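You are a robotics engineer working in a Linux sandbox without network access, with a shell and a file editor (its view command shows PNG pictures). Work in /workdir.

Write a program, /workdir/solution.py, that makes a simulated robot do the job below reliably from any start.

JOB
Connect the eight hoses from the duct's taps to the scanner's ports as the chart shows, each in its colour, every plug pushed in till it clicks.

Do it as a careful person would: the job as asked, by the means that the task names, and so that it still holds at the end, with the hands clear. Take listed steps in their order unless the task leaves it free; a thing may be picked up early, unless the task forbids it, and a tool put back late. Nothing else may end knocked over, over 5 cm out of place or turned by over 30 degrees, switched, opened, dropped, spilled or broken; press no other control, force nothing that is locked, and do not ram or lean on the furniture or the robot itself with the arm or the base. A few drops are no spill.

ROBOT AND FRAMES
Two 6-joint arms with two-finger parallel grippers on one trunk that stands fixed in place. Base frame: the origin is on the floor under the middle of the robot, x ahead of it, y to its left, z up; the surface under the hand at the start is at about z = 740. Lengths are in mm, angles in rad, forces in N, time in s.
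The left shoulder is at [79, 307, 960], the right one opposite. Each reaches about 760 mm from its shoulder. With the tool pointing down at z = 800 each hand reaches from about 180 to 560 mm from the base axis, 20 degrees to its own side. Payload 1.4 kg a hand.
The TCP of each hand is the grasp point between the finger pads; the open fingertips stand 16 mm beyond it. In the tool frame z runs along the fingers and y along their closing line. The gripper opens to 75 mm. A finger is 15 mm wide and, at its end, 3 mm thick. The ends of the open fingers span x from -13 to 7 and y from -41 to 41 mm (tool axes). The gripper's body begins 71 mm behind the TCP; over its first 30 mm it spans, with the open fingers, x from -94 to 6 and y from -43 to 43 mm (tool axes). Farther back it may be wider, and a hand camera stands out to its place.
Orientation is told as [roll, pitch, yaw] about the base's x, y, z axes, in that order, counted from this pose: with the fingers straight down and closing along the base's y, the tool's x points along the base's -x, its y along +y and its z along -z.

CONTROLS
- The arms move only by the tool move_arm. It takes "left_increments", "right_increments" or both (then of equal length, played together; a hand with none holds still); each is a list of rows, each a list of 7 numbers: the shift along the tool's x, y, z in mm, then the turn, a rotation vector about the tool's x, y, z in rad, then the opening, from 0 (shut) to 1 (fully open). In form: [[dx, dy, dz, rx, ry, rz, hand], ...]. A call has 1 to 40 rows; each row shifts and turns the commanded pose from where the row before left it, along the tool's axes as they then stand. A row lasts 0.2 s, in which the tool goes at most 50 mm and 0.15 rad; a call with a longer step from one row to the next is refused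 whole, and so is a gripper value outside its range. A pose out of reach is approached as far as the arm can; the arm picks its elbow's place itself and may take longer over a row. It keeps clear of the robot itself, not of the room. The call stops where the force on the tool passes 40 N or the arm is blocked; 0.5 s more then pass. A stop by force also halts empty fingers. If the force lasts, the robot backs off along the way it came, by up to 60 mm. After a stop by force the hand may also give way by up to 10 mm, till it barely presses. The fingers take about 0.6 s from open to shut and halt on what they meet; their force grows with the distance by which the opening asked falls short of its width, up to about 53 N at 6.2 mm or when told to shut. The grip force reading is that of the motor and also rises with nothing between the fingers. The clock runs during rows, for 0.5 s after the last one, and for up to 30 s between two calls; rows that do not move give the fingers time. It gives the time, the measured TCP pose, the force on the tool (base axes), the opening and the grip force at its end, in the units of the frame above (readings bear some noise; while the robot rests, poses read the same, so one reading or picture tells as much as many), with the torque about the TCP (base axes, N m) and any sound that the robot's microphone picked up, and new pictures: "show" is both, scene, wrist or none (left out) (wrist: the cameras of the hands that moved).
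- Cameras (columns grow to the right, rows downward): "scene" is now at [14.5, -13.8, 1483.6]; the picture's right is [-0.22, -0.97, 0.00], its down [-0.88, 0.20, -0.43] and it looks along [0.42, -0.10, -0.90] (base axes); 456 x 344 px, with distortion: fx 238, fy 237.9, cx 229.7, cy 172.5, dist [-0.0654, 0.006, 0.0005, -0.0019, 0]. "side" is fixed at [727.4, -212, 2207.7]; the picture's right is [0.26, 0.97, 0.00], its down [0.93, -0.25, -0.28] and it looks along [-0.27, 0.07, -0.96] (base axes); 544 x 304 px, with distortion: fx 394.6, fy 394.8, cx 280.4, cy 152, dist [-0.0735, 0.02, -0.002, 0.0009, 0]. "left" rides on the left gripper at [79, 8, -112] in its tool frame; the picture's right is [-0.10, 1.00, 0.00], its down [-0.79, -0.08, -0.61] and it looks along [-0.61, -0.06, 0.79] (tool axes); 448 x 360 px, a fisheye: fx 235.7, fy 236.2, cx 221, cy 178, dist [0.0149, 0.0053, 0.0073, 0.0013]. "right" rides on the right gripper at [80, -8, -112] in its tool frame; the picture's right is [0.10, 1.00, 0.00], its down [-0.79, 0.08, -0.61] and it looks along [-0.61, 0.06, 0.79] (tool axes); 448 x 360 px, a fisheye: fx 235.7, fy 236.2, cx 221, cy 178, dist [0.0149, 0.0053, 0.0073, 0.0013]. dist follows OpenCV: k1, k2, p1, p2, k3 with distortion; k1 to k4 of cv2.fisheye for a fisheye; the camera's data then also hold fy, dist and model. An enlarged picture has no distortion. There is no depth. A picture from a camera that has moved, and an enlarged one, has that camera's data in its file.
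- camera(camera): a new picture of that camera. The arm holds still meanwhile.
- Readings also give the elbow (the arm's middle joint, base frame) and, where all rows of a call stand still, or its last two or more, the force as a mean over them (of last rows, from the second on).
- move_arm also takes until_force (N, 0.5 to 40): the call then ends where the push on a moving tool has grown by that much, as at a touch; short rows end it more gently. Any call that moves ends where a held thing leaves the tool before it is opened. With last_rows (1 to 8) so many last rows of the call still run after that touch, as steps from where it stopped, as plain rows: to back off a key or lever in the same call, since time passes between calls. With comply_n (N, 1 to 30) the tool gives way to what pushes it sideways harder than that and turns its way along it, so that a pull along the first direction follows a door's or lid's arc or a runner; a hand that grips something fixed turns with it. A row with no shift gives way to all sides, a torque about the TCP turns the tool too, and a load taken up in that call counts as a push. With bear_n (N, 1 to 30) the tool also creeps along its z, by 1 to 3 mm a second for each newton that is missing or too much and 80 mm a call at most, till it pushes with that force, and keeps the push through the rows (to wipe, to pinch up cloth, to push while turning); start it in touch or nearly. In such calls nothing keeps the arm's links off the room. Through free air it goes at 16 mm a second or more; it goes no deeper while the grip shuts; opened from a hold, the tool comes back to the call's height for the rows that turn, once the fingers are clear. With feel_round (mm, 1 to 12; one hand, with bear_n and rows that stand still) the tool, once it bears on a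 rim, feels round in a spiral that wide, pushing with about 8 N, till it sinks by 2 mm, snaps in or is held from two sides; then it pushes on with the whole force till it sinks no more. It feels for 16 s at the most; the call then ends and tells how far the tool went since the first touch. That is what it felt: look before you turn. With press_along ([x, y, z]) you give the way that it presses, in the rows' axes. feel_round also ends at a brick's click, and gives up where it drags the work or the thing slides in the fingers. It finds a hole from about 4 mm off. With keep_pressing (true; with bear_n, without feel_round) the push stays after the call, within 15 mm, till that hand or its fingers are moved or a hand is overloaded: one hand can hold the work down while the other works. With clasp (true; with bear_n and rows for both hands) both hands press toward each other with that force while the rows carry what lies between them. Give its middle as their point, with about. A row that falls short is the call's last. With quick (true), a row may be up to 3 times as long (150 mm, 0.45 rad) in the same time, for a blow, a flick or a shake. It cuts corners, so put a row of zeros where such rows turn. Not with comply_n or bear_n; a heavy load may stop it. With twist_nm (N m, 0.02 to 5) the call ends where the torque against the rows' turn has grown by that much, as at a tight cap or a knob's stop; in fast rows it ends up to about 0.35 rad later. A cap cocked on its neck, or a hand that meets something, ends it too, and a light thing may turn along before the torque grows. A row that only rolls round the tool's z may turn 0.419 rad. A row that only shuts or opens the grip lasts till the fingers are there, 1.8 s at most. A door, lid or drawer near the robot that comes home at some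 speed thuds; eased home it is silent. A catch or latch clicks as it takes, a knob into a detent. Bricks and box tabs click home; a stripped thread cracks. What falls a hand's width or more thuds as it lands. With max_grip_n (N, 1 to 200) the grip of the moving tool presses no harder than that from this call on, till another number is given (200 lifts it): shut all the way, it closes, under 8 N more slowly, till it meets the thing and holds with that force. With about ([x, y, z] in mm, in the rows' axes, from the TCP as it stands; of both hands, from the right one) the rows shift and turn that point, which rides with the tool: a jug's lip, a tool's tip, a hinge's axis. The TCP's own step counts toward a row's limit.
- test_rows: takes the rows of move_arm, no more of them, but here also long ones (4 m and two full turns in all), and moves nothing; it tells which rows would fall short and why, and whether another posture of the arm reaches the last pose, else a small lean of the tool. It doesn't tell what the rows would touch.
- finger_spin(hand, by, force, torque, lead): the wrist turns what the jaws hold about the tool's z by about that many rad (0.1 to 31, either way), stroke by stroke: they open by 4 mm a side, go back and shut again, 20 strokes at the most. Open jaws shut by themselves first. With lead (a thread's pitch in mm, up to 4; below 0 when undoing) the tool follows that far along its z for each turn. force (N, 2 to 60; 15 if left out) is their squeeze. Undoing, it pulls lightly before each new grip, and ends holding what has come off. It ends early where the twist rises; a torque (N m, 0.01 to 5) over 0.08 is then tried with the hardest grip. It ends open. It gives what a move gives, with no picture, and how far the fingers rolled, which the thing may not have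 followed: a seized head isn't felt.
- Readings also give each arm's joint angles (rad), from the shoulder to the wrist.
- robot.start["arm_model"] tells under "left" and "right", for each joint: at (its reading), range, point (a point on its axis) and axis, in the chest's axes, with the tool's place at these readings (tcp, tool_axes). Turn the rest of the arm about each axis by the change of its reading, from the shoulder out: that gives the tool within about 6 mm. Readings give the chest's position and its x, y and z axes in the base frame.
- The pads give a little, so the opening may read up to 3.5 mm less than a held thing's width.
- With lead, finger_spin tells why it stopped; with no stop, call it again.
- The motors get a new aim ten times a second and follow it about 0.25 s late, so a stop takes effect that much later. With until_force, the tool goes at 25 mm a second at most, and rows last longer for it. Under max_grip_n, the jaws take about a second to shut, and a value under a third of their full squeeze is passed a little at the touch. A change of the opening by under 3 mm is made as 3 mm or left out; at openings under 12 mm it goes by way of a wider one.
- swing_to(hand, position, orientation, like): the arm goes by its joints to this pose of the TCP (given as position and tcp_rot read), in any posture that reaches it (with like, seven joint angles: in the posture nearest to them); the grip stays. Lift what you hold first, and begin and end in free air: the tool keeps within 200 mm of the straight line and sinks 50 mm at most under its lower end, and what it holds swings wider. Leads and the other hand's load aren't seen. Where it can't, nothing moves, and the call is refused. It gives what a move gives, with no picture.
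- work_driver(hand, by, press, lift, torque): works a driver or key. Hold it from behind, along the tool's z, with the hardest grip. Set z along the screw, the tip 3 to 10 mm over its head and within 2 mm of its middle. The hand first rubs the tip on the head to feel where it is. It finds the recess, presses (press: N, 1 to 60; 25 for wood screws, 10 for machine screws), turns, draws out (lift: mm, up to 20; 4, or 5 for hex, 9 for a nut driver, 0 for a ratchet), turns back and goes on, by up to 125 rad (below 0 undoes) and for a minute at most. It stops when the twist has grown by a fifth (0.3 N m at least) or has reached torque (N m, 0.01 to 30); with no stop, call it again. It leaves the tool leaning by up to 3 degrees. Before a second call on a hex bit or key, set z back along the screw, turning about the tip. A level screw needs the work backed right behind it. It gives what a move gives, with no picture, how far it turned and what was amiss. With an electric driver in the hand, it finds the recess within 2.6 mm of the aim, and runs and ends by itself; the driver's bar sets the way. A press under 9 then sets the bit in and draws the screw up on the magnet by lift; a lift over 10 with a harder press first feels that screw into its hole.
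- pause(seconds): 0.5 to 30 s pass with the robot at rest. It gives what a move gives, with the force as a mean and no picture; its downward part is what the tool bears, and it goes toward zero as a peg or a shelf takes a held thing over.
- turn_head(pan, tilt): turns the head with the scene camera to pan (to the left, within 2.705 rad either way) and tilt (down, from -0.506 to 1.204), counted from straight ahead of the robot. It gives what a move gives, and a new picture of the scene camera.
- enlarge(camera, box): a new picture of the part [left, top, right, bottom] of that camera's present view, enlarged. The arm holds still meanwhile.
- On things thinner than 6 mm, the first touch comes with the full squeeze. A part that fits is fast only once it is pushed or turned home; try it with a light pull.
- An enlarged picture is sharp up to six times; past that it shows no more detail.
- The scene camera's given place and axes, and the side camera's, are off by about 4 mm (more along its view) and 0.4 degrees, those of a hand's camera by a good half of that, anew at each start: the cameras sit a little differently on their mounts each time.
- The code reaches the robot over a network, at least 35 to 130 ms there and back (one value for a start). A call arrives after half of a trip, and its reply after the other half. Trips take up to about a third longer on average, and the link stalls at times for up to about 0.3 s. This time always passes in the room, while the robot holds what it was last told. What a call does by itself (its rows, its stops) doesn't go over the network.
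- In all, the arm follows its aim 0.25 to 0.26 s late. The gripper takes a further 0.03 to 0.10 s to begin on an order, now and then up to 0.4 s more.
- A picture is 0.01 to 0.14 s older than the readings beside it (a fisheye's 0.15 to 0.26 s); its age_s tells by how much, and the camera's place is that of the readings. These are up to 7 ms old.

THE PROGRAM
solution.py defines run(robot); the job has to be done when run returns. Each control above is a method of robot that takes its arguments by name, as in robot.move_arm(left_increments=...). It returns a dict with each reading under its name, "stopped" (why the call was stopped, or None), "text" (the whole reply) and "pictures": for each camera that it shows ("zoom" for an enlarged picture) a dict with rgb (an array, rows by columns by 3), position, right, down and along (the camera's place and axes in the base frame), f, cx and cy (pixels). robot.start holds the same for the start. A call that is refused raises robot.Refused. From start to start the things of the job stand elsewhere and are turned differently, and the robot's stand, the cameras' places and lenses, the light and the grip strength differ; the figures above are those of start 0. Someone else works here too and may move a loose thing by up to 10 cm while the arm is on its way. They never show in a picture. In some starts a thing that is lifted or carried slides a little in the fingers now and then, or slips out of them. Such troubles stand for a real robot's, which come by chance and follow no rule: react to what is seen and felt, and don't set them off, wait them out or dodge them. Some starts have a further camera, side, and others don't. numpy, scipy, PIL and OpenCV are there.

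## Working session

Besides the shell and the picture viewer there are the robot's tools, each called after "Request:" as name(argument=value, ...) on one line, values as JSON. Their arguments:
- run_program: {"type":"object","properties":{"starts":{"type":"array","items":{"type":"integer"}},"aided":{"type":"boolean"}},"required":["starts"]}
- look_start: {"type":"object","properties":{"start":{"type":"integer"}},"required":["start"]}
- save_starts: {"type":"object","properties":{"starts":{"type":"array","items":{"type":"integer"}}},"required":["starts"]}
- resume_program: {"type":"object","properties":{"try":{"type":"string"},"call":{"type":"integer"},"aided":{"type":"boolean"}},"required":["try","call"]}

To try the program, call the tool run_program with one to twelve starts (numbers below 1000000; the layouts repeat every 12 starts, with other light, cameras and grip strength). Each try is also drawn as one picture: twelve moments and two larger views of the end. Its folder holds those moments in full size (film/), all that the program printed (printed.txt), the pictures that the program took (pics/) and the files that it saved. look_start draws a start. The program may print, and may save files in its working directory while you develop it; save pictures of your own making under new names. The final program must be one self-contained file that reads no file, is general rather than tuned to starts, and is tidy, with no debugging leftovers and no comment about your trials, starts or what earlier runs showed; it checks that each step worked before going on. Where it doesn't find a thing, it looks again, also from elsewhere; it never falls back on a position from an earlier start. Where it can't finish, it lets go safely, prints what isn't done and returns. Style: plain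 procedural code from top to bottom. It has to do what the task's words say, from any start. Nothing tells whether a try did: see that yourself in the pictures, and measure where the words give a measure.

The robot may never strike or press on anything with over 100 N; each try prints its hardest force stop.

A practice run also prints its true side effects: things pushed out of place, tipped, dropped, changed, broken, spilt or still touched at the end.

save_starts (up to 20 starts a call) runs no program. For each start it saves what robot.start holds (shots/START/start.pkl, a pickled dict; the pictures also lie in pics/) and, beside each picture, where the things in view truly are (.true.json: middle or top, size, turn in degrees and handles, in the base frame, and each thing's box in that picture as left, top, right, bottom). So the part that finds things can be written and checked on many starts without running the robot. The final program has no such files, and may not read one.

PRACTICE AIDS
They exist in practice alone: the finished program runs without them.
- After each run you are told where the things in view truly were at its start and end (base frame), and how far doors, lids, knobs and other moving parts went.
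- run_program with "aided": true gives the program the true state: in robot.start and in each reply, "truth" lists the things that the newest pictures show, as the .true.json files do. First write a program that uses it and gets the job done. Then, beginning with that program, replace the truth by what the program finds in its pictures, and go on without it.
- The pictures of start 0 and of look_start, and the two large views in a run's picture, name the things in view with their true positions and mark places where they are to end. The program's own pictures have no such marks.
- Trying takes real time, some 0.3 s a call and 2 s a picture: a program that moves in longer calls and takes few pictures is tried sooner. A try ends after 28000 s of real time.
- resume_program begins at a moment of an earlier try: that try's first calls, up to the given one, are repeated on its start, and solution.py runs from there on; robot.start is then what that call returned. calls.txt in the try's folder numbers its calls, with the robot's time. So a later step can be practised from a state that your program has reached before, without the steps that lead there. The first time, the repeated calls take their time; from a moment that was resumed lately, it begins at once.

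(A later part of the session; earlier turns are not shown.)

View /workdir/tmp/m.png

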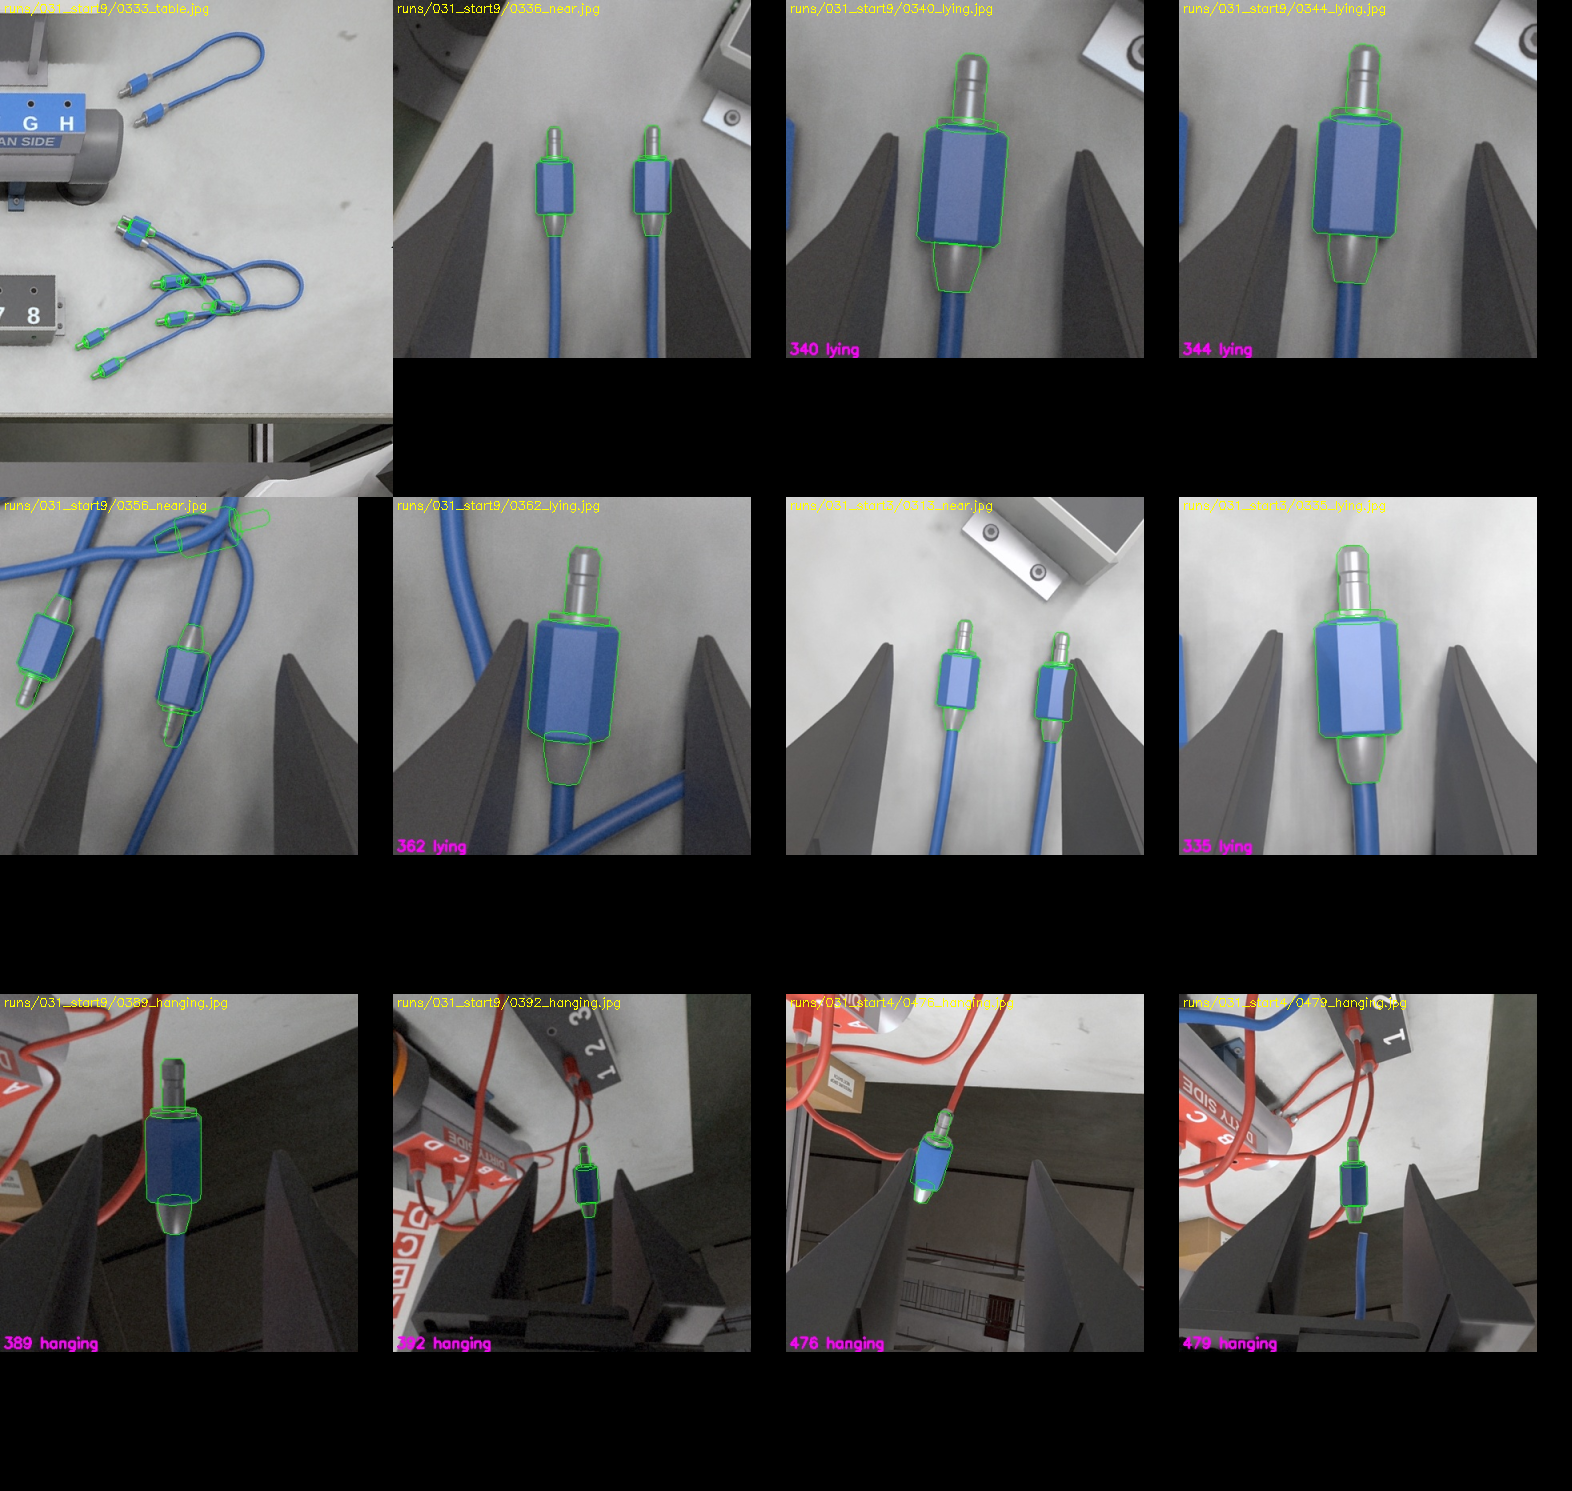

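```bash
cd /workdir; ls; ls src dev; wc -l src/*; cat src/p1_geom.py src/p2_motion.py
```

```text
dev
montage.py
pics
runs
shots
solution.py
src
start0
tmp
dev:
base0.py
build.py
drive0.py
e1.py
e10.py
e11.py
e12.py
e13.py
e14.py
e15.py
e16.py
e17.py
e18.py
e19.py
e2.py
e20.py
e21.py
e22.py
e3.py
e4.py
e5.py
e6.py
e7.py
e8.py
e9.py
lag.py
mk.sh
mot0.py
o1.py
o10.py
o11.py
o2.py
o3.py
o4.py
o5.py
o6.py
o7.py
o8.py
o9.py
off.py
rig.npy
show.sh
sum.py
t1.py
t10.py
t11.py
t12.py
t2.py
t3.py
t4.py
t5.py
t6.py
t7.py
t8.py
t9.py

src:
dev.py
p1_geom.py
p2_motion.py
p3_rig.py
p4_plugs.py
p5_plates.py
p6_grips.py
p7_table.py
p8_insert.py
p9_main.py
   63 src/dev.py
  134 src/p1_geom.py
  280 src/p2_motion.py
  142 src/p3_rig.py
  195 src/p4_plugs.py
   72 src/p5_plates.py
  137 src/p6_grips.py
  122 src/p7_table.py
  213 src/p8_insert.py
   63 src/p9_main.py
 1421 total
"""Connects the eight test hoses from the duct's taps to the scanner's ports.

The head camera finds the rig and reads the chart. One hand picks a hose up by a plug, the other
takes the plug that hangs down, and each hand aims its plug by its own camera and pushes it home.
Lengths are in mm, angles in rad unless a name or comment says degrees.
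"""
import itertools

import cv2
import numpy as np
from scipy.optimize import linear_sum_assignment
from scipy.spatial.transform import Rotation

SIDE = {"left": 1, "right": -1}
OTHER = {"left": "right", "right": "left"}
UP = np.array([0.0, 0.0, 1.0])
TABLE = 740.0

# The rig, in its own frame: origin on the table under the middle of the port row, x toward the duct.
PORTS = {str(i + 1): np.array([0.0, 147.0 - 42 * i, 40.0]) for i in range(8)}
TAPS = {name: np.array([168.0, y, 108.0])
        for name, y in zip("ABCDEFGH", (175, 135, 95, 55, -55, -95, -135, -175))}
HOLES = {**PORTS, **TAPS}
# The flat tops that hold the holes: the holes' names and the bounds in x and y.
PLATES = {"scanner": ("12345678", (-42, 16, -171, 171)),
          "red": ("ABCD", (138.5, 178, 39, 191)),
          "blue": ("EFGH", (138.5, 178, -191, -39))}


# ---------------------------------------------------------------- geometry

def unit(v):
    v = np.asarray(v, float)
    return v / np.linalg.norm(v)


def turn(vector):
    """Rotation matrix of a rotation vector."""
    return cv2.Rodrigues(np.asarray(vector, float))[0]


def turn_vector(matrix):
    return Rotation.from_matrix(matrix).as_rotvec()


def turn_onto(a, b):
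    """The smallest rotation that takes direction a to direction b."""
    axis = np.cross(a, b)
    return turn(axis / max(np.linalg.norm(axis), 1e-9) * np.arctan2(np.linalg.norm(axis), np.dot(a, b)))


def angle_between(a, b):
    """In degrees."""
    return np.degrees(np.arctan2(np.linalg.norm(np.cross(a, b)), np.dot(a, b)))


def level(degrees):
    """The horizontal direction with this bearing."""
    return np.array([np.cos(np.radians(degrees)), np.sin(np.radians(degrees)), 0.0])


def tool_axes(heading, tilt):
    """Tool axes with the fingers leaning by tilt toward heading (degrees); the camera is on the other side."""
    return turn(UP * np.radians(heading)) @ turn([0, -np.radians(tilt), 0]) @ np.diag([-1.0, 1.0, -1.0])


def camera_axes(pic):
    return np.array([pic["right"], pic["down"], pic["along"]], float).T


def project(pic, points):
    """Pixels at which a picture shows these points."""
    c = (np.asarray(points, float) - np.asarray(pic["position"], float)) @ camera_axes(pic)
    k = pic.get("dist")
    if pic.get("model") == "fisheye":
        r = np.maximum(np.hypot(c[..., 0], c[..., 1]), 1e-9)
        t = np.arctan2(r, c[..., 2])
        scale = t * (1 + k[0] * t**2 + k[1] * t**4 + k[2] * t**6 + k[3] * t**8) / r
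        x, y = c[..., 0] * scale, c[..., 1] * scale
    else:
        depth = np.maximum(c[..., 2], 1e-3)
        x, y = c[..., 0] / depth, c[..., 1] / depth
        if k is not None:
            r2 = np.minimum(x * x + y * y, 3.0)
            radial = 1 + k[0] * r2 + k[1] * r2**2 + k[4] * r2**3
            x, y = (x * radial + 2 * k[2] * x * y + k[3] * (r2 + 2 * x * x),
                    y * radial + 2 * k[3] * x * y + k[2] * (r2 + 2 * y * y))
    return np.stack([pic["f"] * x + pic["cx"], pic.get("fy", pic["f"]) * y + pic["cy"]], -1)


def sight_line(pic, pixel):
    """Direction in which an enlarged (undistorted) picture looks at this pixel."""
    x, y = (pixel[0] - pic["cx"]) / pic["f"], (pixel[1] - pic["cy"]) / pic.get("fy", pic["f"])
    return unit(camera_axes(pic) @ [x, y, 1.0])


def sample(image, pixels):
    """The image's values at these pixels (rows by columns by 2); zero outside."""
    pixels = np.clip(pixels, -9999, 9999).astype(np.float32)
    return cv2.remap(image.astype(np.float32), pixels[..., 0], pixels[..., 1], cv2.INTER_LINEAR)


def grid(bounds, step, z):
    """Points of a level plane; rows run along x and columns along y."""
    x, y = np.meshgrid(np.arange(bounds[0], bounds[1] + step / 2, step),
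                       np.arange(bounds[2], bounds[3] + step / 2, step), indexing="ij")
    return np.stack([x, y, np.full_like(x, z, dtype=float)], -1)


def placed(frame, points):
    """Points given in a frame (origin, axes), in the base frame."""
    return frame[0] + np.asarray(points, float) @ frame[1].T


def solve(residuals, x, scale, pull, rounds=10):
    """Gauss-Newton from x. Residuals well over scale count for little; pull draws x toward zero."""
    for _ in range(rounds):
        here = residuals(x)
        slopes = np.array([(residuals(x + d) - here) / 0.02 for d in np.eye(len(x)) * 0.02])
        weighted = slopes / (1 + (here / scale)**2) / len(here)
        step = np.linalg.solve(weighted @ slopes.T + pull**2 * np.eye(len(x)), weighted @ here + pull**2 * x)
        x = x - step / max(abs(step).max(), 1)
        if abs(step).max() < 0.01:
            break
    return x


def blur(image, sigma):
    return cv2.GaussianBlur(image, (0, 0), sigma)


def disc(diameter):
    return cv2.getStructuringElement(cv2.MORPH_ELLIPSE, (diameter, diameter))


# ---------------------------------------------------------------- the arms

# Joints, in this order: bearing, shoulder, elbow bend, wrist pitch, wrist yaw, roll.
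LOW = np.array([-2.5, -1.53, 0.15, -1.53, -1.53, -2.05])
HIGH = np.array([2.5, 2.05, 2.81, 1.53, 1.53, 2.05])
UPPER_ARM, FOREARM, WRIST_LINK, WRIST_TO_TCP = 263.9, 252.1, 74.0, np.array([44.0, 0.0, 166.3])
STIFFNESS = np.array([80.0, 80.0, 80.0, 10.0, 10.0, 10.0])          # N m per rad
FRICTION = np.array([0.0045, 0.009, 0.008, 0.010, 0.006, 0.006])    # lead at which a joint starts to move

LINK = {}     # the robot and its newest readings
STATE = {}    # what the program has commanded and found out


class Trouble(Exception):
    """A step has failed."""


def call(control, **arguments):
    reply = getattr(LINK["robot"], control)(**arguments)
    dev_call(control, arguments, reply)  # DEV
    if "left_position" in reply:
        LINK["readings"] = reply
    return reply


def reading(hand, name):
    return LINK["readings"][f"{hand}_{name}"]


def pose(hand):
    """The measured place and axes of the tool."""
    axes = Rotation.from_euler("xyz", reading(hand, "tcp_rot")).as_matrix() @ np.diag([-1.0, 1.0, -1.0])
    return np.array(reading(hand, "position"), float), axes


def arm_base(hand):
    return np.array([60.0, 300.0 * SIDE[hand], 960.0])


def arm_pose(hand, q):
    """The tool's place and axes at these joint angles."""
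    ahead = level(np.degrees(q[0]))
    pitch = q[1] + q[2] + q[3] + 0.24
    upper, fore, link, normal = (np.sin(a) * ahead + np.cos(a) * UP
                                 for a in (q[1], q[1] + q[2], pitch, pitch - np.pi / 2))
    z = np.cos(q[4]) * link + np.sin(q[4]) * np.array([-ahead[1], ahead[0], 0.0])
    x = -turn(-z * q[5]) @ normal
    axes = np.column_stack([x, np.cross(z, x), z])
    wrist = arm_base(hand) + 20 * ahead + UPPER_ARM * upper + FOREARM * fore + WRIST_LINK * link
    return wrist + axes @ WRIST_TO_TCP, axes


def arm_joints(hand, position, axes):
    """The joint angles for a tool pose; out of reach, the elbow comes out straight."""
    wrist = position - axes @ WRIST_TO_TCP - arm_base(hand)
    bearing = np.arctan2(wrist[1], wrist[0])
    ahead = level(np.degrees(bearing))
    z = axes[:, 2]
    pitch = np.arctan2(z @ ahead, z[2]) % (2 * np.pi)
    out, high = wrist @ ahead - 20 - WRIST_LINK * np.sin(pitch), wrist[2] - WRIST_LINK * np.cos(pitch)
    bend = np.arccos(np.clip((out**2 + high**2 - UPPER_ARM**2 - FOREARM**2) / (2 * UPPER_ARM * FOREARM), -1, 1))
    shoulder = np.arctan2(out, high) - np.arctan2(FOREARM * np.sin(bend), UPPER_ARM + FOREARM * np.cos(bend))
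    normal = np.sin(pitch) * UP - np.cos(pitch) * ahead
    yaw = np.arcsin(np.clip(z[1] * ahead[0] - z[0] * ahead[1], -1, 1))
    roll = np.arctan2(-normal @ axes[:, 1], -normal @ axes[:, 0])
    return np.array([bearing, shoulder, bend, pitch - shoulder - bend - 0.24, yaw, roll])


def joints(hand):
    return arm_joints(hand, *pose(hand))


def slack(hand, position, axes):
    """How far the nearest joint is from its limit in this pose; below zero it is out of reach."""
    q = arm_joints(hand, position, axes)
    return min((q - LOW).min(), (HIGH - q).min())


def jacobian(hand, q, point):
    """How a point that rides with the tool moves, in mm per rad of each joint (3 by 6)."""
    position, axes = arm_pose(hand, q)
    local = axes.T @ (point - position)
    return np.column_stack([(placed(arm_pose(hand, q + d), local) - point) / 1e-4 for d in np.eye(6) * 1e-4])


def play(aims, **options):
    """Leads the commanded joints of one or both hands through lists of aims, one row each if they are near."""
    poses = {hand: [arm_pose(hand, STATE["aim"][hand])] for hand in aims}
    for k in range(len(next(iter(aims.values())))):
        before = {hand: aims[hand][k - 1] if k else STATE["aim"][hand] for hand in aims}
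        parts = 1
        for hand in aims:
            (p0, r0), (p1, r1) = poses[hand][-1], arm_pose(hand, aims[hand][k])
            size = max(np.linalg.norm(p1 - p0) / 42, np.linalg.norm(turn_vector(r0.T @ r1)) / 0.13)
            parts = max(parts, int(np.ceil(size / (3 if options.get("quick") else 1))))
        for hand in aims:
            poses[hand] += [arm_pose(hand, q) for q in np.linspace(before[hand], aims[hand][k], parts + 1)[1:]]
    rows = {hand: [[*map(float, r0.T @ (p1 - p0)), *map(float, turn_vector(r0.T @ r1)), STATE["opening"][hand]]
                   for (p0, r0), (p1, r1) in zip(poses[hand], poses[hand][1:])] for hand in aims}
    for first in range(0, len(next(iter(rows.values()))), 40):
        reply = call("move_arm", **{f"{hand}_increments": rows[hand][first:first + 40] for hand in aims}, **options)
        if reply["stopped"]:
            break
    if reply["stopped"]:
        STATE["aim"] = {hand: joints(hand) for hand in SIDE}
    else:
        STATE["aim"].update({hand: aims[hand][-1] for hand in aims})
    return reply


def move(goals, speed=170.0, **options):
    """Moves hands straight to their goals (place, axes), each joint's command leading by its friction and sag."""
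    if min(slack(hand, *goal) for hand, goal in goals.items()) < 0:
        raise Trouble("a place is out of reach")
    starts = {hand: pose(hand) for hand in goals}
    turns = {hand: turn_vector(starts[hand][1].T @ goals[hand][1]) for hand in goals}
    length = max(max(np.linalg.norm(goals[hand][0] - starts[hand][0]), 300 * np.linalg.norm(turns[hand]))
                 for hand in goals)
    shares = np.linspace(0, 1, int(length / (0.2 * speed)) + 2)
    aims, begins, ways = {}, {}, {}
    for hand, (position, axes) in starts.items():
        path = np.array([arm_joints(hand, position + s * (goals[hand][0] - position), axes @ turn(s * turns[hand]))
                         for s in shares])
        if (path[1:] < LOW).any() or (path[1:] > HIGH).any() or abs(np.diff(path, axis=0)).max() > 0.5:
            path = np.linspace(path[0], path[-1], len(shares))
        way = np.clip(np.diff(path, axis=0) / 0.001, -1, 1)
        aims[hand] = list(np.clip(path[1:] + STATE["sag"][hand] + way * FRICTION, LOW, HIGH))
        aims[hand] += aims[hand][-1:] * 2
        begins[hand], ways[hand] = path[0], way[-1]
    reply = play(aims, **options)
    for hand in goals:
        if not reply["stopped"]:
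            note_sag(hand, begins[hand], ways[hand])
        dev_move(hand, goals[hand])  # DEV
    return reply


def note_sag(hand, before, way):
    """Learns from a move by how much the joints rest off their command, friction aside."""
    q = joints(hand)
    lag = STATE["aim"][hand] - q
    sag = STATE["sag"][hand]
    moved = (abs(q - before) > 0.003) & (abs(way) == 1)
    sag = np.where(moved, sag + 0.7 * (lag - way * FRICTION - sag), np.clip(sag, lag - FRICTION, lag + FRICTION))
    STATE["sag"][hand] = np.clip(sag, -0.03, 0.03)


def grip(hand, opening):
    """Sets the fingers' opening (mm) and returns the width that they come to."""
    STATE["opening"][hand] = opening / 75
    play({hand: [STATE["aim"][hand]]})
    return reading(hand, "grip_width")


def arm_bearing(hand, position):
    """The bearing (degrees) of a place from the arm's base."""
    away = position - arm_base(hand)
    return np.degrees(np.arctan2(away[1], away[0]))


def in_line(hand, position, tilt, roll=0.0):
    """A pose in which the tool leans away from the arm's base by tilt and is rolled clockwise by roll (degrees)."""
    position = np.array(position, float)
    return position, tool_axes(arm_bearing(hand, position), tilt) @ turn(UP * np.radians(roll))


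def rise(hand, height):
    """The pose straight above the present one, as near to this height as the arm reaches."""
    position, axes = pose(hand)
    lifts = [lift for lift in np.arange(height - position[2], 0, -10) if slack(hand, position + UP * lift, axes) > 0.05]
    return position + UP * max(lifts, default=0.0), axes


def park(*hands):
    """Takes hands up and out to their sides, out of the head camera's view, and gives them a known command."""
    homes = {hand: (np.array([250.0, 500.0 * SIDE[hand], 1020.0]), tool_axes(25 * SIDE[hand], 15)) for hand in hands}
    homes = {hand: home for hand, home in homes.items() if np.linalg.norm(home[0] - pose(hand)[0]) > 20}
    lifts = {hand: rise(hand, 1010) for hand in homes if pose(hand)[0][2] < 980}
    for goals in (lifts, homes):
        if goals:
            move(goals, 220)
    for hand, (position, axes) in homes.items():
        angles = Rotation.from_matrix(axes @ np.diag([-1.0, 1.0, -1.0])).as_euler("xyz")
        call("swing_to", hand=hand, position=position.tolist(), orientation=angles.tolist())
        STATE["aim"][hand] = arm_joints(hand, position, axes)
        STATE["sag"][hand] = np.zeros(6)
        log("  parked", hand, np.round(1000 * (STATE["aim"][hand] - joints(hand))))  # DEV


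# ---------------------------------------------------------------- taking pictures

def turn_head(pan, tilt):
    STATE["head"] = call("turn_head", pan=float(pan), tilt=float(tilt))["pictures"]["scene"]
    return balanced("scene", STATE["head"])


def balanced(camera, pic):
    """A picture without its camera's colour cast and mounting error."""
    shift = pose(camera)[1] @ STATE["mount error"][camera] if camera in SIDE else 0.0
    return {**pic, "rgb": pic["rgb"] * STATE["gains"][camera], "position": np.array(pic["position"], float) + shift}


def hand_camera(hand):
    """The hand camera's data where the hand now is, without a picture."""
    position, axes = pose(hand)
    lens, place, mount = STATE["mount"][hand]
    right, down, along = (axes @ mount).T
    return {**lens, "position": position + axes @ (place + STATE["mount error"][hand]),
            "right": right, "down": down, "along": along}


def close_up(camera, points, margin=0.0):
    """An enlarged picture that holds these points with a margin (mm) round them."""
    view = STATE["head"] if camera == "scene" else hand_camera(camera)
    full = np.array(view["rgb"].shape[1::-1], float)
    shape = full / full[0] if camera == "scene" else np.ones(2)
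    points = np.reshape(points, (-1, 1, 3)) + margin * np.r_[camera_axes(view).T[:2], -camera_axes(view).T[:2]]
    pixels = np.clip(project(view, points.reshape(-1, 3)), 0, full)
    size = shape * min(max(full[0] / 6, *(np.ptp(pixels, axis=0) / shape)), (full / shape).min())
    corner = np.clip((pixels.min(0) + pixels.max(0) - size) / 2, 0, full - size)
    reply = call("enlarge", camera=camera, box=[int(v) for v in (*corner, *(corner + size))])
    return balanced(camera, reply["pictures"]["zoom"])


def note_cast(camera, pic):
    """Takes the light parts of a picture, which are mostly table, for grey."""
    pixels = pic["rgb"].reshape(-1, 3).astype(np.float32)
    light = pixels[(pixels.sum(1) >= np.percentile(pixels.sum(1), 50)) & (pixels.max(1) < 250)]
    grey = np.median(light / light.mean(1, keepdims=True), axis=0) if len(light) > 100 else np.ones(3)
    STATE["gains"][camera] = STATE["gains"][camera] / np.clip(grey, 0.8, 1.2).astype(np.float32)


def calibrate(hand):
    """Finds where a hand's camera truly sits from its view of the open fingertips against the table."""
    tool, tip = pose(hand), np.array([5.0, 39.5, 16.0])
    pic = close_up(hand, placed(tool, [tip, tip * (1, -1, 1)]), 19)
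    note_cast(hand, pic)
    wedge = np.ones((70, 70), np.float32)
    cv2.fillPoly(wedge, [np.array([[45, 15], [53, 17], [62, 57], [61, 70], [3, 70], [39, 18]])], 0)
    window = tip + grid((-15, 15, -15, 15), 0.2, 0)[..., :2] @ [[-0.82, 0, -0.57], [0, -1, 0]] + (-4, 2, -3)
    across, sums = [], []
    for side in ((1, 1, 1), (1, -1, 1)):
        bright = sample(pic["rgb"].max(axis=2), project(pic, placed(tool, window * side)))
        dark = np.percentile(bright[bright > 0], 12)
        cell, score = peak(cv2.matchTemplate(np.clip(bright, dark, 1.5 * dark + 20), blur(wedge, 1.5),
                                             cv2.TM_CCOEFF_NORMED))
        if score < 0.6:
            return False
        seen = placed(tool, sample(window, (cell[::-1] + (45, 15))[None, None])[0, 0] * side)
        ray = tool[1].T @ unit(seen - pic["position"])
        across.append(np.eye(3) - np.outer(ray, ray))
        sums.append(across[-1] @ (tip * side))
    error = np.linalg.solve(sum(across), sum(sums)) - STATE["mount"][hand][1]
    log("mount", hand, error, STATE["gains"][hand])  # DEV
    if np.linalg.norm(error) < 10:
        STATE["mount error"][hand] = error
    return np.linalg.norm(error) < 10


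def begin(robot):
    """Takes the robot over and calibrates its cameras."""
    LINK.update(robot=robot, readings=robot.start)
    STATE.update({"aim": {}, "sag": {}, "opening": {}, "mount": {}, "mount error": {}, "held": {},
                  "gains": {camera: np.ones(3, np.float32) for camera in ("scene", *SIDE)},
                  "hole offset": {hand: 8 * UP for hand in SIDE}, "done": [], "failed at": []})
    note_cast("scene", robot.start["pictures"]["scene"])
    for hand in SIDE:
        position, axes = pose(hand)
        pic = robot.start["pictures"][hand]
        STATE["aim"][hand] = joints(hand)
        STATE["sag"][hand] = np.zeros(6)
        STATE["opening"][hand] = 1.0
        STATE["mount"][hand] = (pic, axes.T @ (pic["position"] - position), axes.T @ camera_axes(pic))
        STATE["mount error"][hand] = np.zeros(3)
    hands = list(SIDE)
    for x, y in ((340, 430), (300, 480), (380, 400)):
        if hands:
            move({hand: in_line(hand, (x, y * SIDE[hand], 950), 0) for hand in hands})
        hands = [hand for hand in hands if not calibrate(hand)]
```

```bash
cd /workdir; cat src/p3_rig.py src/p4_plugs.py
```

```text
# ---------------------------------------------------------------- the rig and the chart

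def tint(rgb, colour):
    """How strongly each pixel has a hose colour, whatever its brightness: 0 for grey, about 0.6 for a plug."""
    r, g, b = np.moveaxis(rgb.astype(np.float32), -1, 0)
    if colour == "red":
        return (r - g - abs(g - b)) / (r + g + 20)
    return (np.minimum(b - r, 2.5 * (b - g))) / (b + r + 20)


def whiteness(rgb):
    return rgb.min(axis=2).astype(np.float32)


def spot_rig(pic):
    """The rig's frame in a plain head picture: a red and a blue block behind a dark box. None if it isn't there."""
    layers = [(np.clip(tint(pic["rgb"], colour) / 0.4, 0, 1), colour) for colour in ("red", "blue")]
    layers.append((np.clip(1.6 - 1.6 * pic["rgb"].max(axis=2) / np.percentile(pic["rgb"].max(axis=2), 70), 0, 1),
                   "scanner"))
    best = (0.0, None)
    for yaw in range(-21, 22, 3):
        axes = turn(UP * np.radians(yaw))
        origins = placed((UP * TABLE, axes), grid((120, 620, -440, 440), 4, 0))
        score = 1.0
        for layer, plate in layers:
            names, (x0, x1, y0, y1) = PLATES[plate]
            middle = axes @ [(x0 + x1) / 2, (y0 + y1) / 2, HOLES[names[0]][2]]
            top = sample(layer, project(pic, origins + middle))
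            size = np.array([y1 - y0, x1 - x0], int) // 4
            inner, outer = cv2.blur(top, tuple(size)), cv2.blur(top, tuple(size + 12))
            rim = (outer * np.prod(size + 12) - inner * np.prod(size)) / (np.prod(size + 12) - np.prod(size))
            score = score * np.maximum(inner - rim, 0)
        if score.max() > best[0]:
            best = (score.max(), (origins.reshape(-1, 3)[score.argmax()], axes))
    log("rig score", best[0], best[1] and best[1][0])  # DEV
    return best[1] if best[0] > 0.02 else None


def head_view(points, rows, columns):
    """What the head camera sees at a grid of points, pieced together from so many enlarged pictures."""
    strips = []
    for strip in np.array_split(points, rows):
        tiles = []
        for tile in np.array_split(strip, columns, axis=1):
            pic = close_up("scene", tile[::len(tile) - 1, ::tile.shape[1] - 1])
            tiles.append(sample(pic["rgb"], project(pic, tile)))
        strips.append(np.hstack(tiles))
    return np.vstack(strips)


def peak(score):
    """Row and column of the highest score, to a fraction of a pixel, and that score."""
    r, c = np.unravel_index(score[1:-1, 1:-1].argmax(), np.subtract(score.shape, 2))
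    lines = score[r:r + 3, c + 1], score[r + 1, c:c + 3]
    fraction = [np.clip((b - a) / max(4 * m - 2 * a - 2 * b, 1e-9), -1, 1) for a, m, b in lines]
    return np.add((r + 1, c + 1), fraction), score[r + 1, c + 1]


def study_plate(rig, plate):
    """Finds a plate's holes in enlarged pictures; returns the frame that fits them and the plate's look."""
    names, bounds = PLATES[plate]
    holes = np.array([HOLES[name] for name in names])
    area = np.add(bounds, (-18, 18, -18, 18))
    white = whiteness(head_view(placed(rig, grid(area, 0.5, holes[0, 2])), 1, len(names) // 4))
    radius = np.linalg.norm(grid((-7, 7, -7, 7), 0.5, 0), axis=2)
    ring = blur(np.select([radius < 3.2, radius < 4.1], [0.0, 1.0], 0.4).astype(np.float32), 1.0)
    score = np.pad(cv2.matchTemplate(white, ring, cv2.TM_CCOEFF_NORMED), 14)
    cells = ((holes[:, :2] - area[::2]) * 2).astype(int)
    spread = cv2.dilate(score, disc(7))
    cells += peak(sum(spread[r - 32:r + 33, c - 32:c + 33] for r, c in cells))[0].astype(int) - 32
    cells = np.clip(cells, 8, np.subtract(score.shape, 9))
    peaks = [peak(score[r - 8:r + 9, c - 8:c + 9]) for r, c in cells]
    log(plate, "holes", np.round([p[1] for p in peaks], 2))  # DEV
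    if min(p[1] for p in peaks) < 0.3:
        raise Trouble(f"the holes of the {plate} plate are not all in view")
    found = (cells - 8 + [p[0] for p in peaks]) / 2 + area[::2]
    known, seen = holes[:, :2] @ [1, 1j], found @ [1, 1j]
    factor, offset = np.polyfit(known, seen, 1)
    log("   fit", abs(factor), np.degrees(np.angle(factor)), np.round(abs(factor * known + offset - seen), 2))  # DEV
    where = grid(bounds, 0.5, 0)[..., :2] @ [1, 1j] * factor + offset - area[::2] @ [1, 1j]
    look = sample(white, 2 * np.stack([where.imag, where.real], -1))
    axes = rig[1] @ turn(UP * np.angle(factor))
    middle = placed(rig, [*found.mean(0), holes[0, 2]])
    return (middle - axes @ holes.mean(0), axes), look


def glyphs(white, heights):
    """The white signs of such heights (pixels) in an upright picture: (row, column, shape) of each."""
    white = np.clip(white, 0, 255).astype(np.uint8)
    mask = cv2.threshold(white, 0, 1, cv2.THRESH_OTSU)[1]
    _, labels, boxes, _ = cv2.connectedComponentsWithStats(mask, connectivity=4)
    signs = []
    for label, (x, y, w, h, size) in enumerate(boxes):
        if label and heights[0] <= h <= heights[1] and 0.2 * h < w < 1.4 * h and size > 0.25 * w * h:
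            shape = blur(cv2.resize((labels[y:y + h, x:x + w] == label).astype(np.float32), (24, 24)), 1.2).ravel()
            signs.append((y + h / 2, x + w / 2, unit(shape - shape.mean() + 1e-6)))
    return signs


def read_chart(rig):
    """The chart's rows as (tap, port, colour); its signs are compared with those printed beside the holes."""
    known = {}
    for plate, (names, bounds) in PLATES.items():
        for name in names:
            row, column = ((HOLES[name][:2] - bounds[::2]) * 2).astype(int)
            signs = glyphs(STATE["look"][plate][2:row - 10, max(column - 32, 2):column + 30][::-1, ::-1], (16, 70))
            if not signs:
                raise Trouble(f"the sign of hole {name} is not in view")
            known[name] = min(signs, key=lambda sign: abs(sign[1] - 30))[2]
    board = placed((np.array([288.0, 0, 40]), turn([0, np.radians(-69), 0])), grid((20, 290, -220, 220), 1, 0))
    rgb = head_view(placed(rig, board), 1, 1)[::-1, ::-1]
    letters, digits = [], []
    for row, column, shape in glyphs(whiteness(rgb), (24, 48)):
        tile = rgb[max(int(row) - 18, 0):int(row) + 18, max(int(column) - 20, 0):int(column) + 20]
        shares = {colour: (tint(tile, colour) > 0.25).mean() for colour in ("red", "blue")}
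        colour = max(shares, key=shares.get)
        (letters if shares[colour] > 0.25 else digits).append((row, column, shape, colour))
    if len(letters) != len(TAPS) or len(digits) != len(PORTS):
        raise Trouble("the chart is not wholly in view")
    taps, ports = ([list(names)[k] for k in linear_sum_assignment(
        [[-sign[2] @ known[name] for name in names] for sign in signs])[1]]
        for signs, names in ((letters, TAPS), (digits, PORTS)))
    log("chart", np.round([s[2] @ known[n] for s, n in zip(letters + digits, taps + ports)], 2))  # DEV
    apart = [[5 * abs(d[0] - l[0]) + (d[1] - l[1] if d[1] > l[1] else 9999) ** 1.1 for d in digits] for l in letters]
    return [(taps[i], ports[j], letters[i][3]) for i, j in zip(*linear_sum_assignment(apart))]


def study_rig():
    """Finds the rig, keeps the frame and look of each plate, and returns the chart's rows."""
    trouble = Trouble("the rig is not in view")
    for pan, tilt in ((0, 0.95), (0.3, 0.85), (-0.3, 0.85), (0, 1.1), (0, 0.7)):
        rig = spot_rig(turn_head(pan, tilt))
        if rig is not None:
            try:
                studied = {plate: study_plate(rig, plate) for plate in PLATES}
                STATE["frame"] = {plate: frame for plate, (frame, _) in studied.items()}
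                STATE["look"] = {plate: look for plate, (_, look) in studied.items()}
                return read_chart(STATE["frame"]["scanner"])
            except Trouble as error:
                trouble = error
    raise trouble

# ---------------------------------------------------------------- seeing plugs

LOOKS_LARGER = 1.025    # than its nominal size, in a picture


def around(x, radius, degrees):
    return LOOKS_LARGER * np.array([x, radius * np.cos(np.radians(degrees)), radius * np.sin(np.radians(degrees))])


def prism(sections, sides=12):
    """Corners of a solid about the x axis, from its (x, radius) sections."""
    return np.array([around(x, radius, 360 * k / sides) for x, radius in sections for k in range(sides)])


# A plug in its own frame: origin in the middle of the coloured six-sided body, x toward the pin, a flat facing z.
BODY = prism([(-11.0, 7.0), (-10.0, 8.0), (10.0, 8.0), (11.0, 7.0)], 6)
COLLAR = prism([(11.0, 5.8), (12.5, 5.8)])
PIN = prism([(12.5, 3.0), (23.6, 3.0), (25.0, 2.1)])
CONE = prism([(-11.0, 4.5), (-14.0, 4.5), (-20.0, 3.0)])
STUB = prism([(-20.0, 2.25), (-28.0, 2.25)])
TIP = around(25.0, 0.0, 0.0)
LYING = TABLE + 7.0


def plug_axes(pin, facing):
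    """Axes of a plug with this pin direction and one flat turned as near as may be to facing."""
    side = unit(np.cross(facing, pin))
    return np.column_stack([unit(pin), side, np.cross(unit(pin), side)])


def colour_share(rgb, colour, scale):
    """From 0 to 1: whether each pixel (so many to the mm) shows a hose colour; a pale gleam on a plug counts too."""
    strength = tint(rgb, colour)
    share = np.clip((strength - 0.12) / 0.2, 0, 1)
    enclosed = cv2.morphologyEx(share, cv2.MORPH_CLOSE, disc(2 * int(5 * scale) + 1))
    return np.maximum(share, np.minimum(enclosed, (strength - 0.05) / 0.06))


def coloured(pic, colour, place):
    """A picture shrunk to at most 3.7 pixels to the mm at this place, with its share of a hose colour."""
    scale = pic["f"] / np.linalg.norm(place - pic["position"])
    factor = min(3.7 / scale, 1.0)
    rgb = cv2.resize(pic["rgb"], None, fx=factor, fy=factor, interpolation=cv2.INTER_AREA)
    return {**pic, "rgb": rgb, "share": colour_share(rgb, colour, scale * factor), "f": pic["f"] * factor,
            "cx": (pic["cx"] + 0.5) * factor - 0.5, "cy": (pic["cy"] + 0.5) * factor - 0.5}


def outside(pic, points, pixels):
    """How far pixels lie outside the outline of a convex solid; below zero inside it."""
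    flat = project(pic, points)
    hull = flat[cv2.convexHull(flat.astype(np.float32), returnPoints=False).ravel()]
    edges = np.roll(hull, -1, axis=0) - hull
    normals = edges[:, ::-1] * (1, -1) / np.maximum(np.linalg.norm(edges, axis=1), 1e-9)[:, None]
    return (pixels @ normals.T - (hull * normals).sum(1)).max(1)


def drawn(pic, plug, pixels, soft):
    """Where a plug in this pose would show its colour."""
    def cover(part):
        return 0.5 - 0.5 * np.tanh(outside(pic, placed(plug, part), pixels) / soft)
    body, stub = cover(BODY), cover(STUB)
    end_on = (np.asarray(pic["position"]) - plug[0]) @ plug[1][:, 0]
    if end_on > 11:
        body *= (1 - cover(COLLAR)) * (1 - cover(PIN))
    elif end_on < -11:
        body *= 1 - cover(CONE)
    return np.maximum(body, stub if end_on < 0 else stub * (1 - cover(CONE)))


def fit_plug(pic, guesses, spread):
    """The plug pose near the best of the guesses that explains the coloured pixels, and its misfit.

    spread is how far the pose may stray from the guess: along the picture's axes (mm), then about the plug's (degrees).
    """
    share, scale = pic["share"], pic["f"] / ((guesses[0][0] - pic["position"]) @ camera_axes(pic)[:, 2])
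    every = np.argwhere(np.ones_like(share))[:, ::-1]
    near = every[np.linalg.norm(every - project(pic, guesses[0][0]), axis=1) < 30 * scale]
    near = near[::len(near) // 2500 + 1]
    seen = blur(share, scale)[near[:, 1], near[:, 0]]
    guess = min(guesses, key=lambda plug: np.sum((drawn(pic, plug, near, 1.3 * scale) - seen) ** 2))

    def posed(x):
        return guess[0] + camera_axes(pic) @ (x * spread)[:3], guess[1] @ turn(np.radians(x * spread)[3:])

    x = np.zeros(6)
    for soft in (1.5 * scale, max(0.4 * scale, 0.9)):
        edge = np.min([outside(pic, placed(posed(x), part), every) for part in (BODY, PIN, CONE, STUB)], axis=0)
        pixels = every[(edge < 2.5 * soft) & (edge > -max(4 * soft, 4 * scale))]
        pixels = pixels[::len(pixels) // 2500 + 1]
        if len(pixels) < 50:
            return guess, 1.0
        seen = blur(share, 0.75 * soft)[pixels[:, 1], pixels[:, 0]]
        x = solve(lambda x: drawn(pic, posed(x), pixels, soft) - seen, x, 0.4, 0.02)
    plug = posed(x)
    pixels = every[np.minimum(outside(pic, placed(plug, BODY), every) - 1.5 * scale,
                              outside(pic, placed(plug, np.r_[PIN, STUB]), every)) < 0]
    error = abs(drawn(pic, plug, pixels, 0.9) - share[pixels[:, 1], pixels[:, 0]])
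    return plug, float(np.mean(error)) if len(error) > 50 else 1.0


def plug_edges(pic, plug):
    """Short pieces of the edges that a camera sees of a plug between the fingers: their ends in the plug's frame."""
    eye = (pic["position"] - plug[0]) @ plug[1]
    front = np.degrees(np.arctan2(eye[2], eye[1]))
    pieces = []
    for (x0, r0), (x1, r1) in (((13, 3), (15.2, 3)), ((15.2, 3), (17.4, 3)), ((20.6, 3), (23.3, 3)),
                               ((11.4, 5.8), (12.3, 5.8)), ((-11.7, 4.5), (-13.6, 4.5)), ((-15, 4.25), (-19, 3.25))):
        pieces += [(around(x0, r0, front + side), around(x1, r1, front + side)) for side in (-88, 88)]
    for x, radius in ((25, 2.1), (23.6, 3), (12.5, 5.8), (-20, 3)):
        pieces += [(around(x, radius, front + a), around(x, radius, front + a + 40)) for a in (-60, -20, 20)]
    for corner in range(0, 360, 60):
        if np.cos(np.radians(corner - front)) > 0.65:
            pieces += [(around(x, 8, corner), around(x + 4.5, 8, corner)) for x in (-9, -4.5, 0, 4.5)]
        if np.cos(np.radians(corner + 30 - front)) > 0.3:
            for x, radius in ((-11, 7), (-10, 8), (10, 8), (11, 7)):
                marks_along = np.linspace(around(x, radius, corner), around(x, radius, corner + 60), 9)
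                pieces += [(marks_along[1], marks_along[4]), (marks_along[4], marks_along[7])]
    return np.array(pieces)


def refine_plug(pic, plug, spread):
    """Lays a plug's edges on those of the picture; returns the pose and how well they meet (0 to 1)."""
    scale = pic["f"] / np.linalg.norm(plug[0] - pic["position"])
    image = blur(np.sqrt(np.maximum(pic["rgb"], 0).astype(np.float32) + 4), 0.7)

    def posed(x):
        return plug[0] + camera_axes(pic) @ (x * spread)[:3], plug[1] @ turn(np.radians(x * spread)[3:])

    x = np.zeros(6)
    for reach in (0.8, 0.6, 0.4, 0.3, 0.25):
        pieces = plug_edges(pic, posed(x))
        ends = project(pic, placed(posed(x), pieces))
        along = ends[:, 1] - ends[:, 0]
        normals = along[:, ::-1] * (1, -1) / np.linalg.norm(along, axis=1)[:, None]
        offsets = np.linspace(-2, 2, 61) * reach * scale
        lines = ends[:, 0, None] + normals[:, None] * offsets[:, None]
        profiles = np.mean([sample(image, lines + s * along[:, None]) for s in np.linspace(0, 1, 9)], axis=0)
        slopes = np.linalg.norm(np.gradient(profiles, offsets, axis=1), axis=2)
        crest = (slopes >= np.roll(slopes, 1, 1)) & (slopes >= np.roll(slopes, -1, 1))
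        best = (crest * np.sqrt(slopes) * np.exp(-0.5 * (offsets / (reach * scale))**2)).argmax(1)
        weights = np.minimum(slopes[np.arange(len(best)), best] * scale / 2, 1)
        targets = ends.mean(1) + normals * offsets[best, None]

        def gaps(x):
            return ((project(pic, placed(posed(x), pieces.mean(1))) - targets) * normals).sum(1) / scale

        x = solve(lambda x: weights * gaps(x), x, 0.35 * reach, 0.015, rounds=4)
    STATE["edges"] = pieces, gaps(x), weights, targets, normals  # DEV
    return posed(x), float(np.mean(weights * np.exp(-0.5 * (gaps(x) / 0.12)**2)))


def lumps(share, radius):
    """Middles (pixels) and half widths of the coloured patches that are thicker than twice this radius."""
    depth = cv2.distanceTransform(np.pad(share > 0.5, 1).astype(np.uint8), cv2.DIST_L2, 5)[1:-1, 1:-1]
    smooth = blur(depth, 0.7 * radius)
    tops = (smooth == cv2.dilate(smooth, disc(2 * int(1.5 * radius) + 1))) & (depth > radius)
    return [(np.array([c, r], float), depth[r, c]) for r, c in np.argwhere(tops)]


def sharpened(pic, plug, depths=(-4, 0, 4), leans=(0,)):
    """The best edge fit from starts that are shifted along the view (mm) and leant toward it (degrees)."""
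    view = unit(plug[0] - pic["position"])
    starts = [(plug[0] + view * depth + plug[1][:, 0] * shift,
               turn(unit(np.cross(view, plug[1][:, 0])) * np.radians(lean)) @ plug[1] @ turn([np.radians(roll), 0, 0]))
              for depth, lean, shift, roll in itertools.product(depths, leans, (-0.7, 0.7), (-20, 0, 20))]
    spread = [2, 2, 5, 8, 6, 3]
    return refine_plug(pic, max((refine_plug(pic, start, spread) for start in starts), key=lambda fit: fit[1])[0], spread)


def lying_plugs(pic, spread):
    """The plugs that lie on the table in a picture, each with its misfit."""
    found = []
    for pixel, _ in lumps(pic["share"], 4.8 * pic["f"] / (pic["position"][2] - LYING) * max(-pic["along"][2], 0.5)):
        ray = sight_line(pic, pixel)
        if ray[2] < -0.3:
            middle = pic["position"] + ray * (LYING - pic["position"][2]) / ray[2]
            guesses = [(middle, plug_axes(level(bearing), UP)) for bearing in range(0, 360, 12)]
            found.append(fit_plug(pic, guesses, spread))
    return [(plug, misfit) for plug, misfit in found if misfit < 0.27]


def hanging_plugs(pic, expected, reach):
    """The plugs that hang within reach (mm) of a place in a picture, each with its misfit."""
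    found = []
    along = camera_axes(pic)[:, 2]
    for pixel, half_width in lumps(pic["share"], 5.5 * pic["f"] / ((expected - pic["position"]) @ along + reach)):
        ray = sight_line(pic, pixel)
        middle = pic["position"] + ray / (ray @ along) * pic["f"] * 7.6 / half_width
        if np.linalg.norm(middle - expected) < reach + 25:
            across = unit(np.cross(ray, UP))
            guesses = [(middle, plug_axes(turn(np.radians(ray * swing + across * lean)) @ -UP, ray) @ turn([roll, 0, 0]))
                       for swing in range(-60, 61, 12) for lean in (-18, 0, 18) for roll in (0, np.pi / 6)]
            found.append(fit_plug(pic, guesses, [4, 4, 15, 15, 15, 15]))
    return [(plug, misfit) for plug, misfit in found if misfit < 0.27 and np.linalg.norm(plug[0] - expected) < reach]
```

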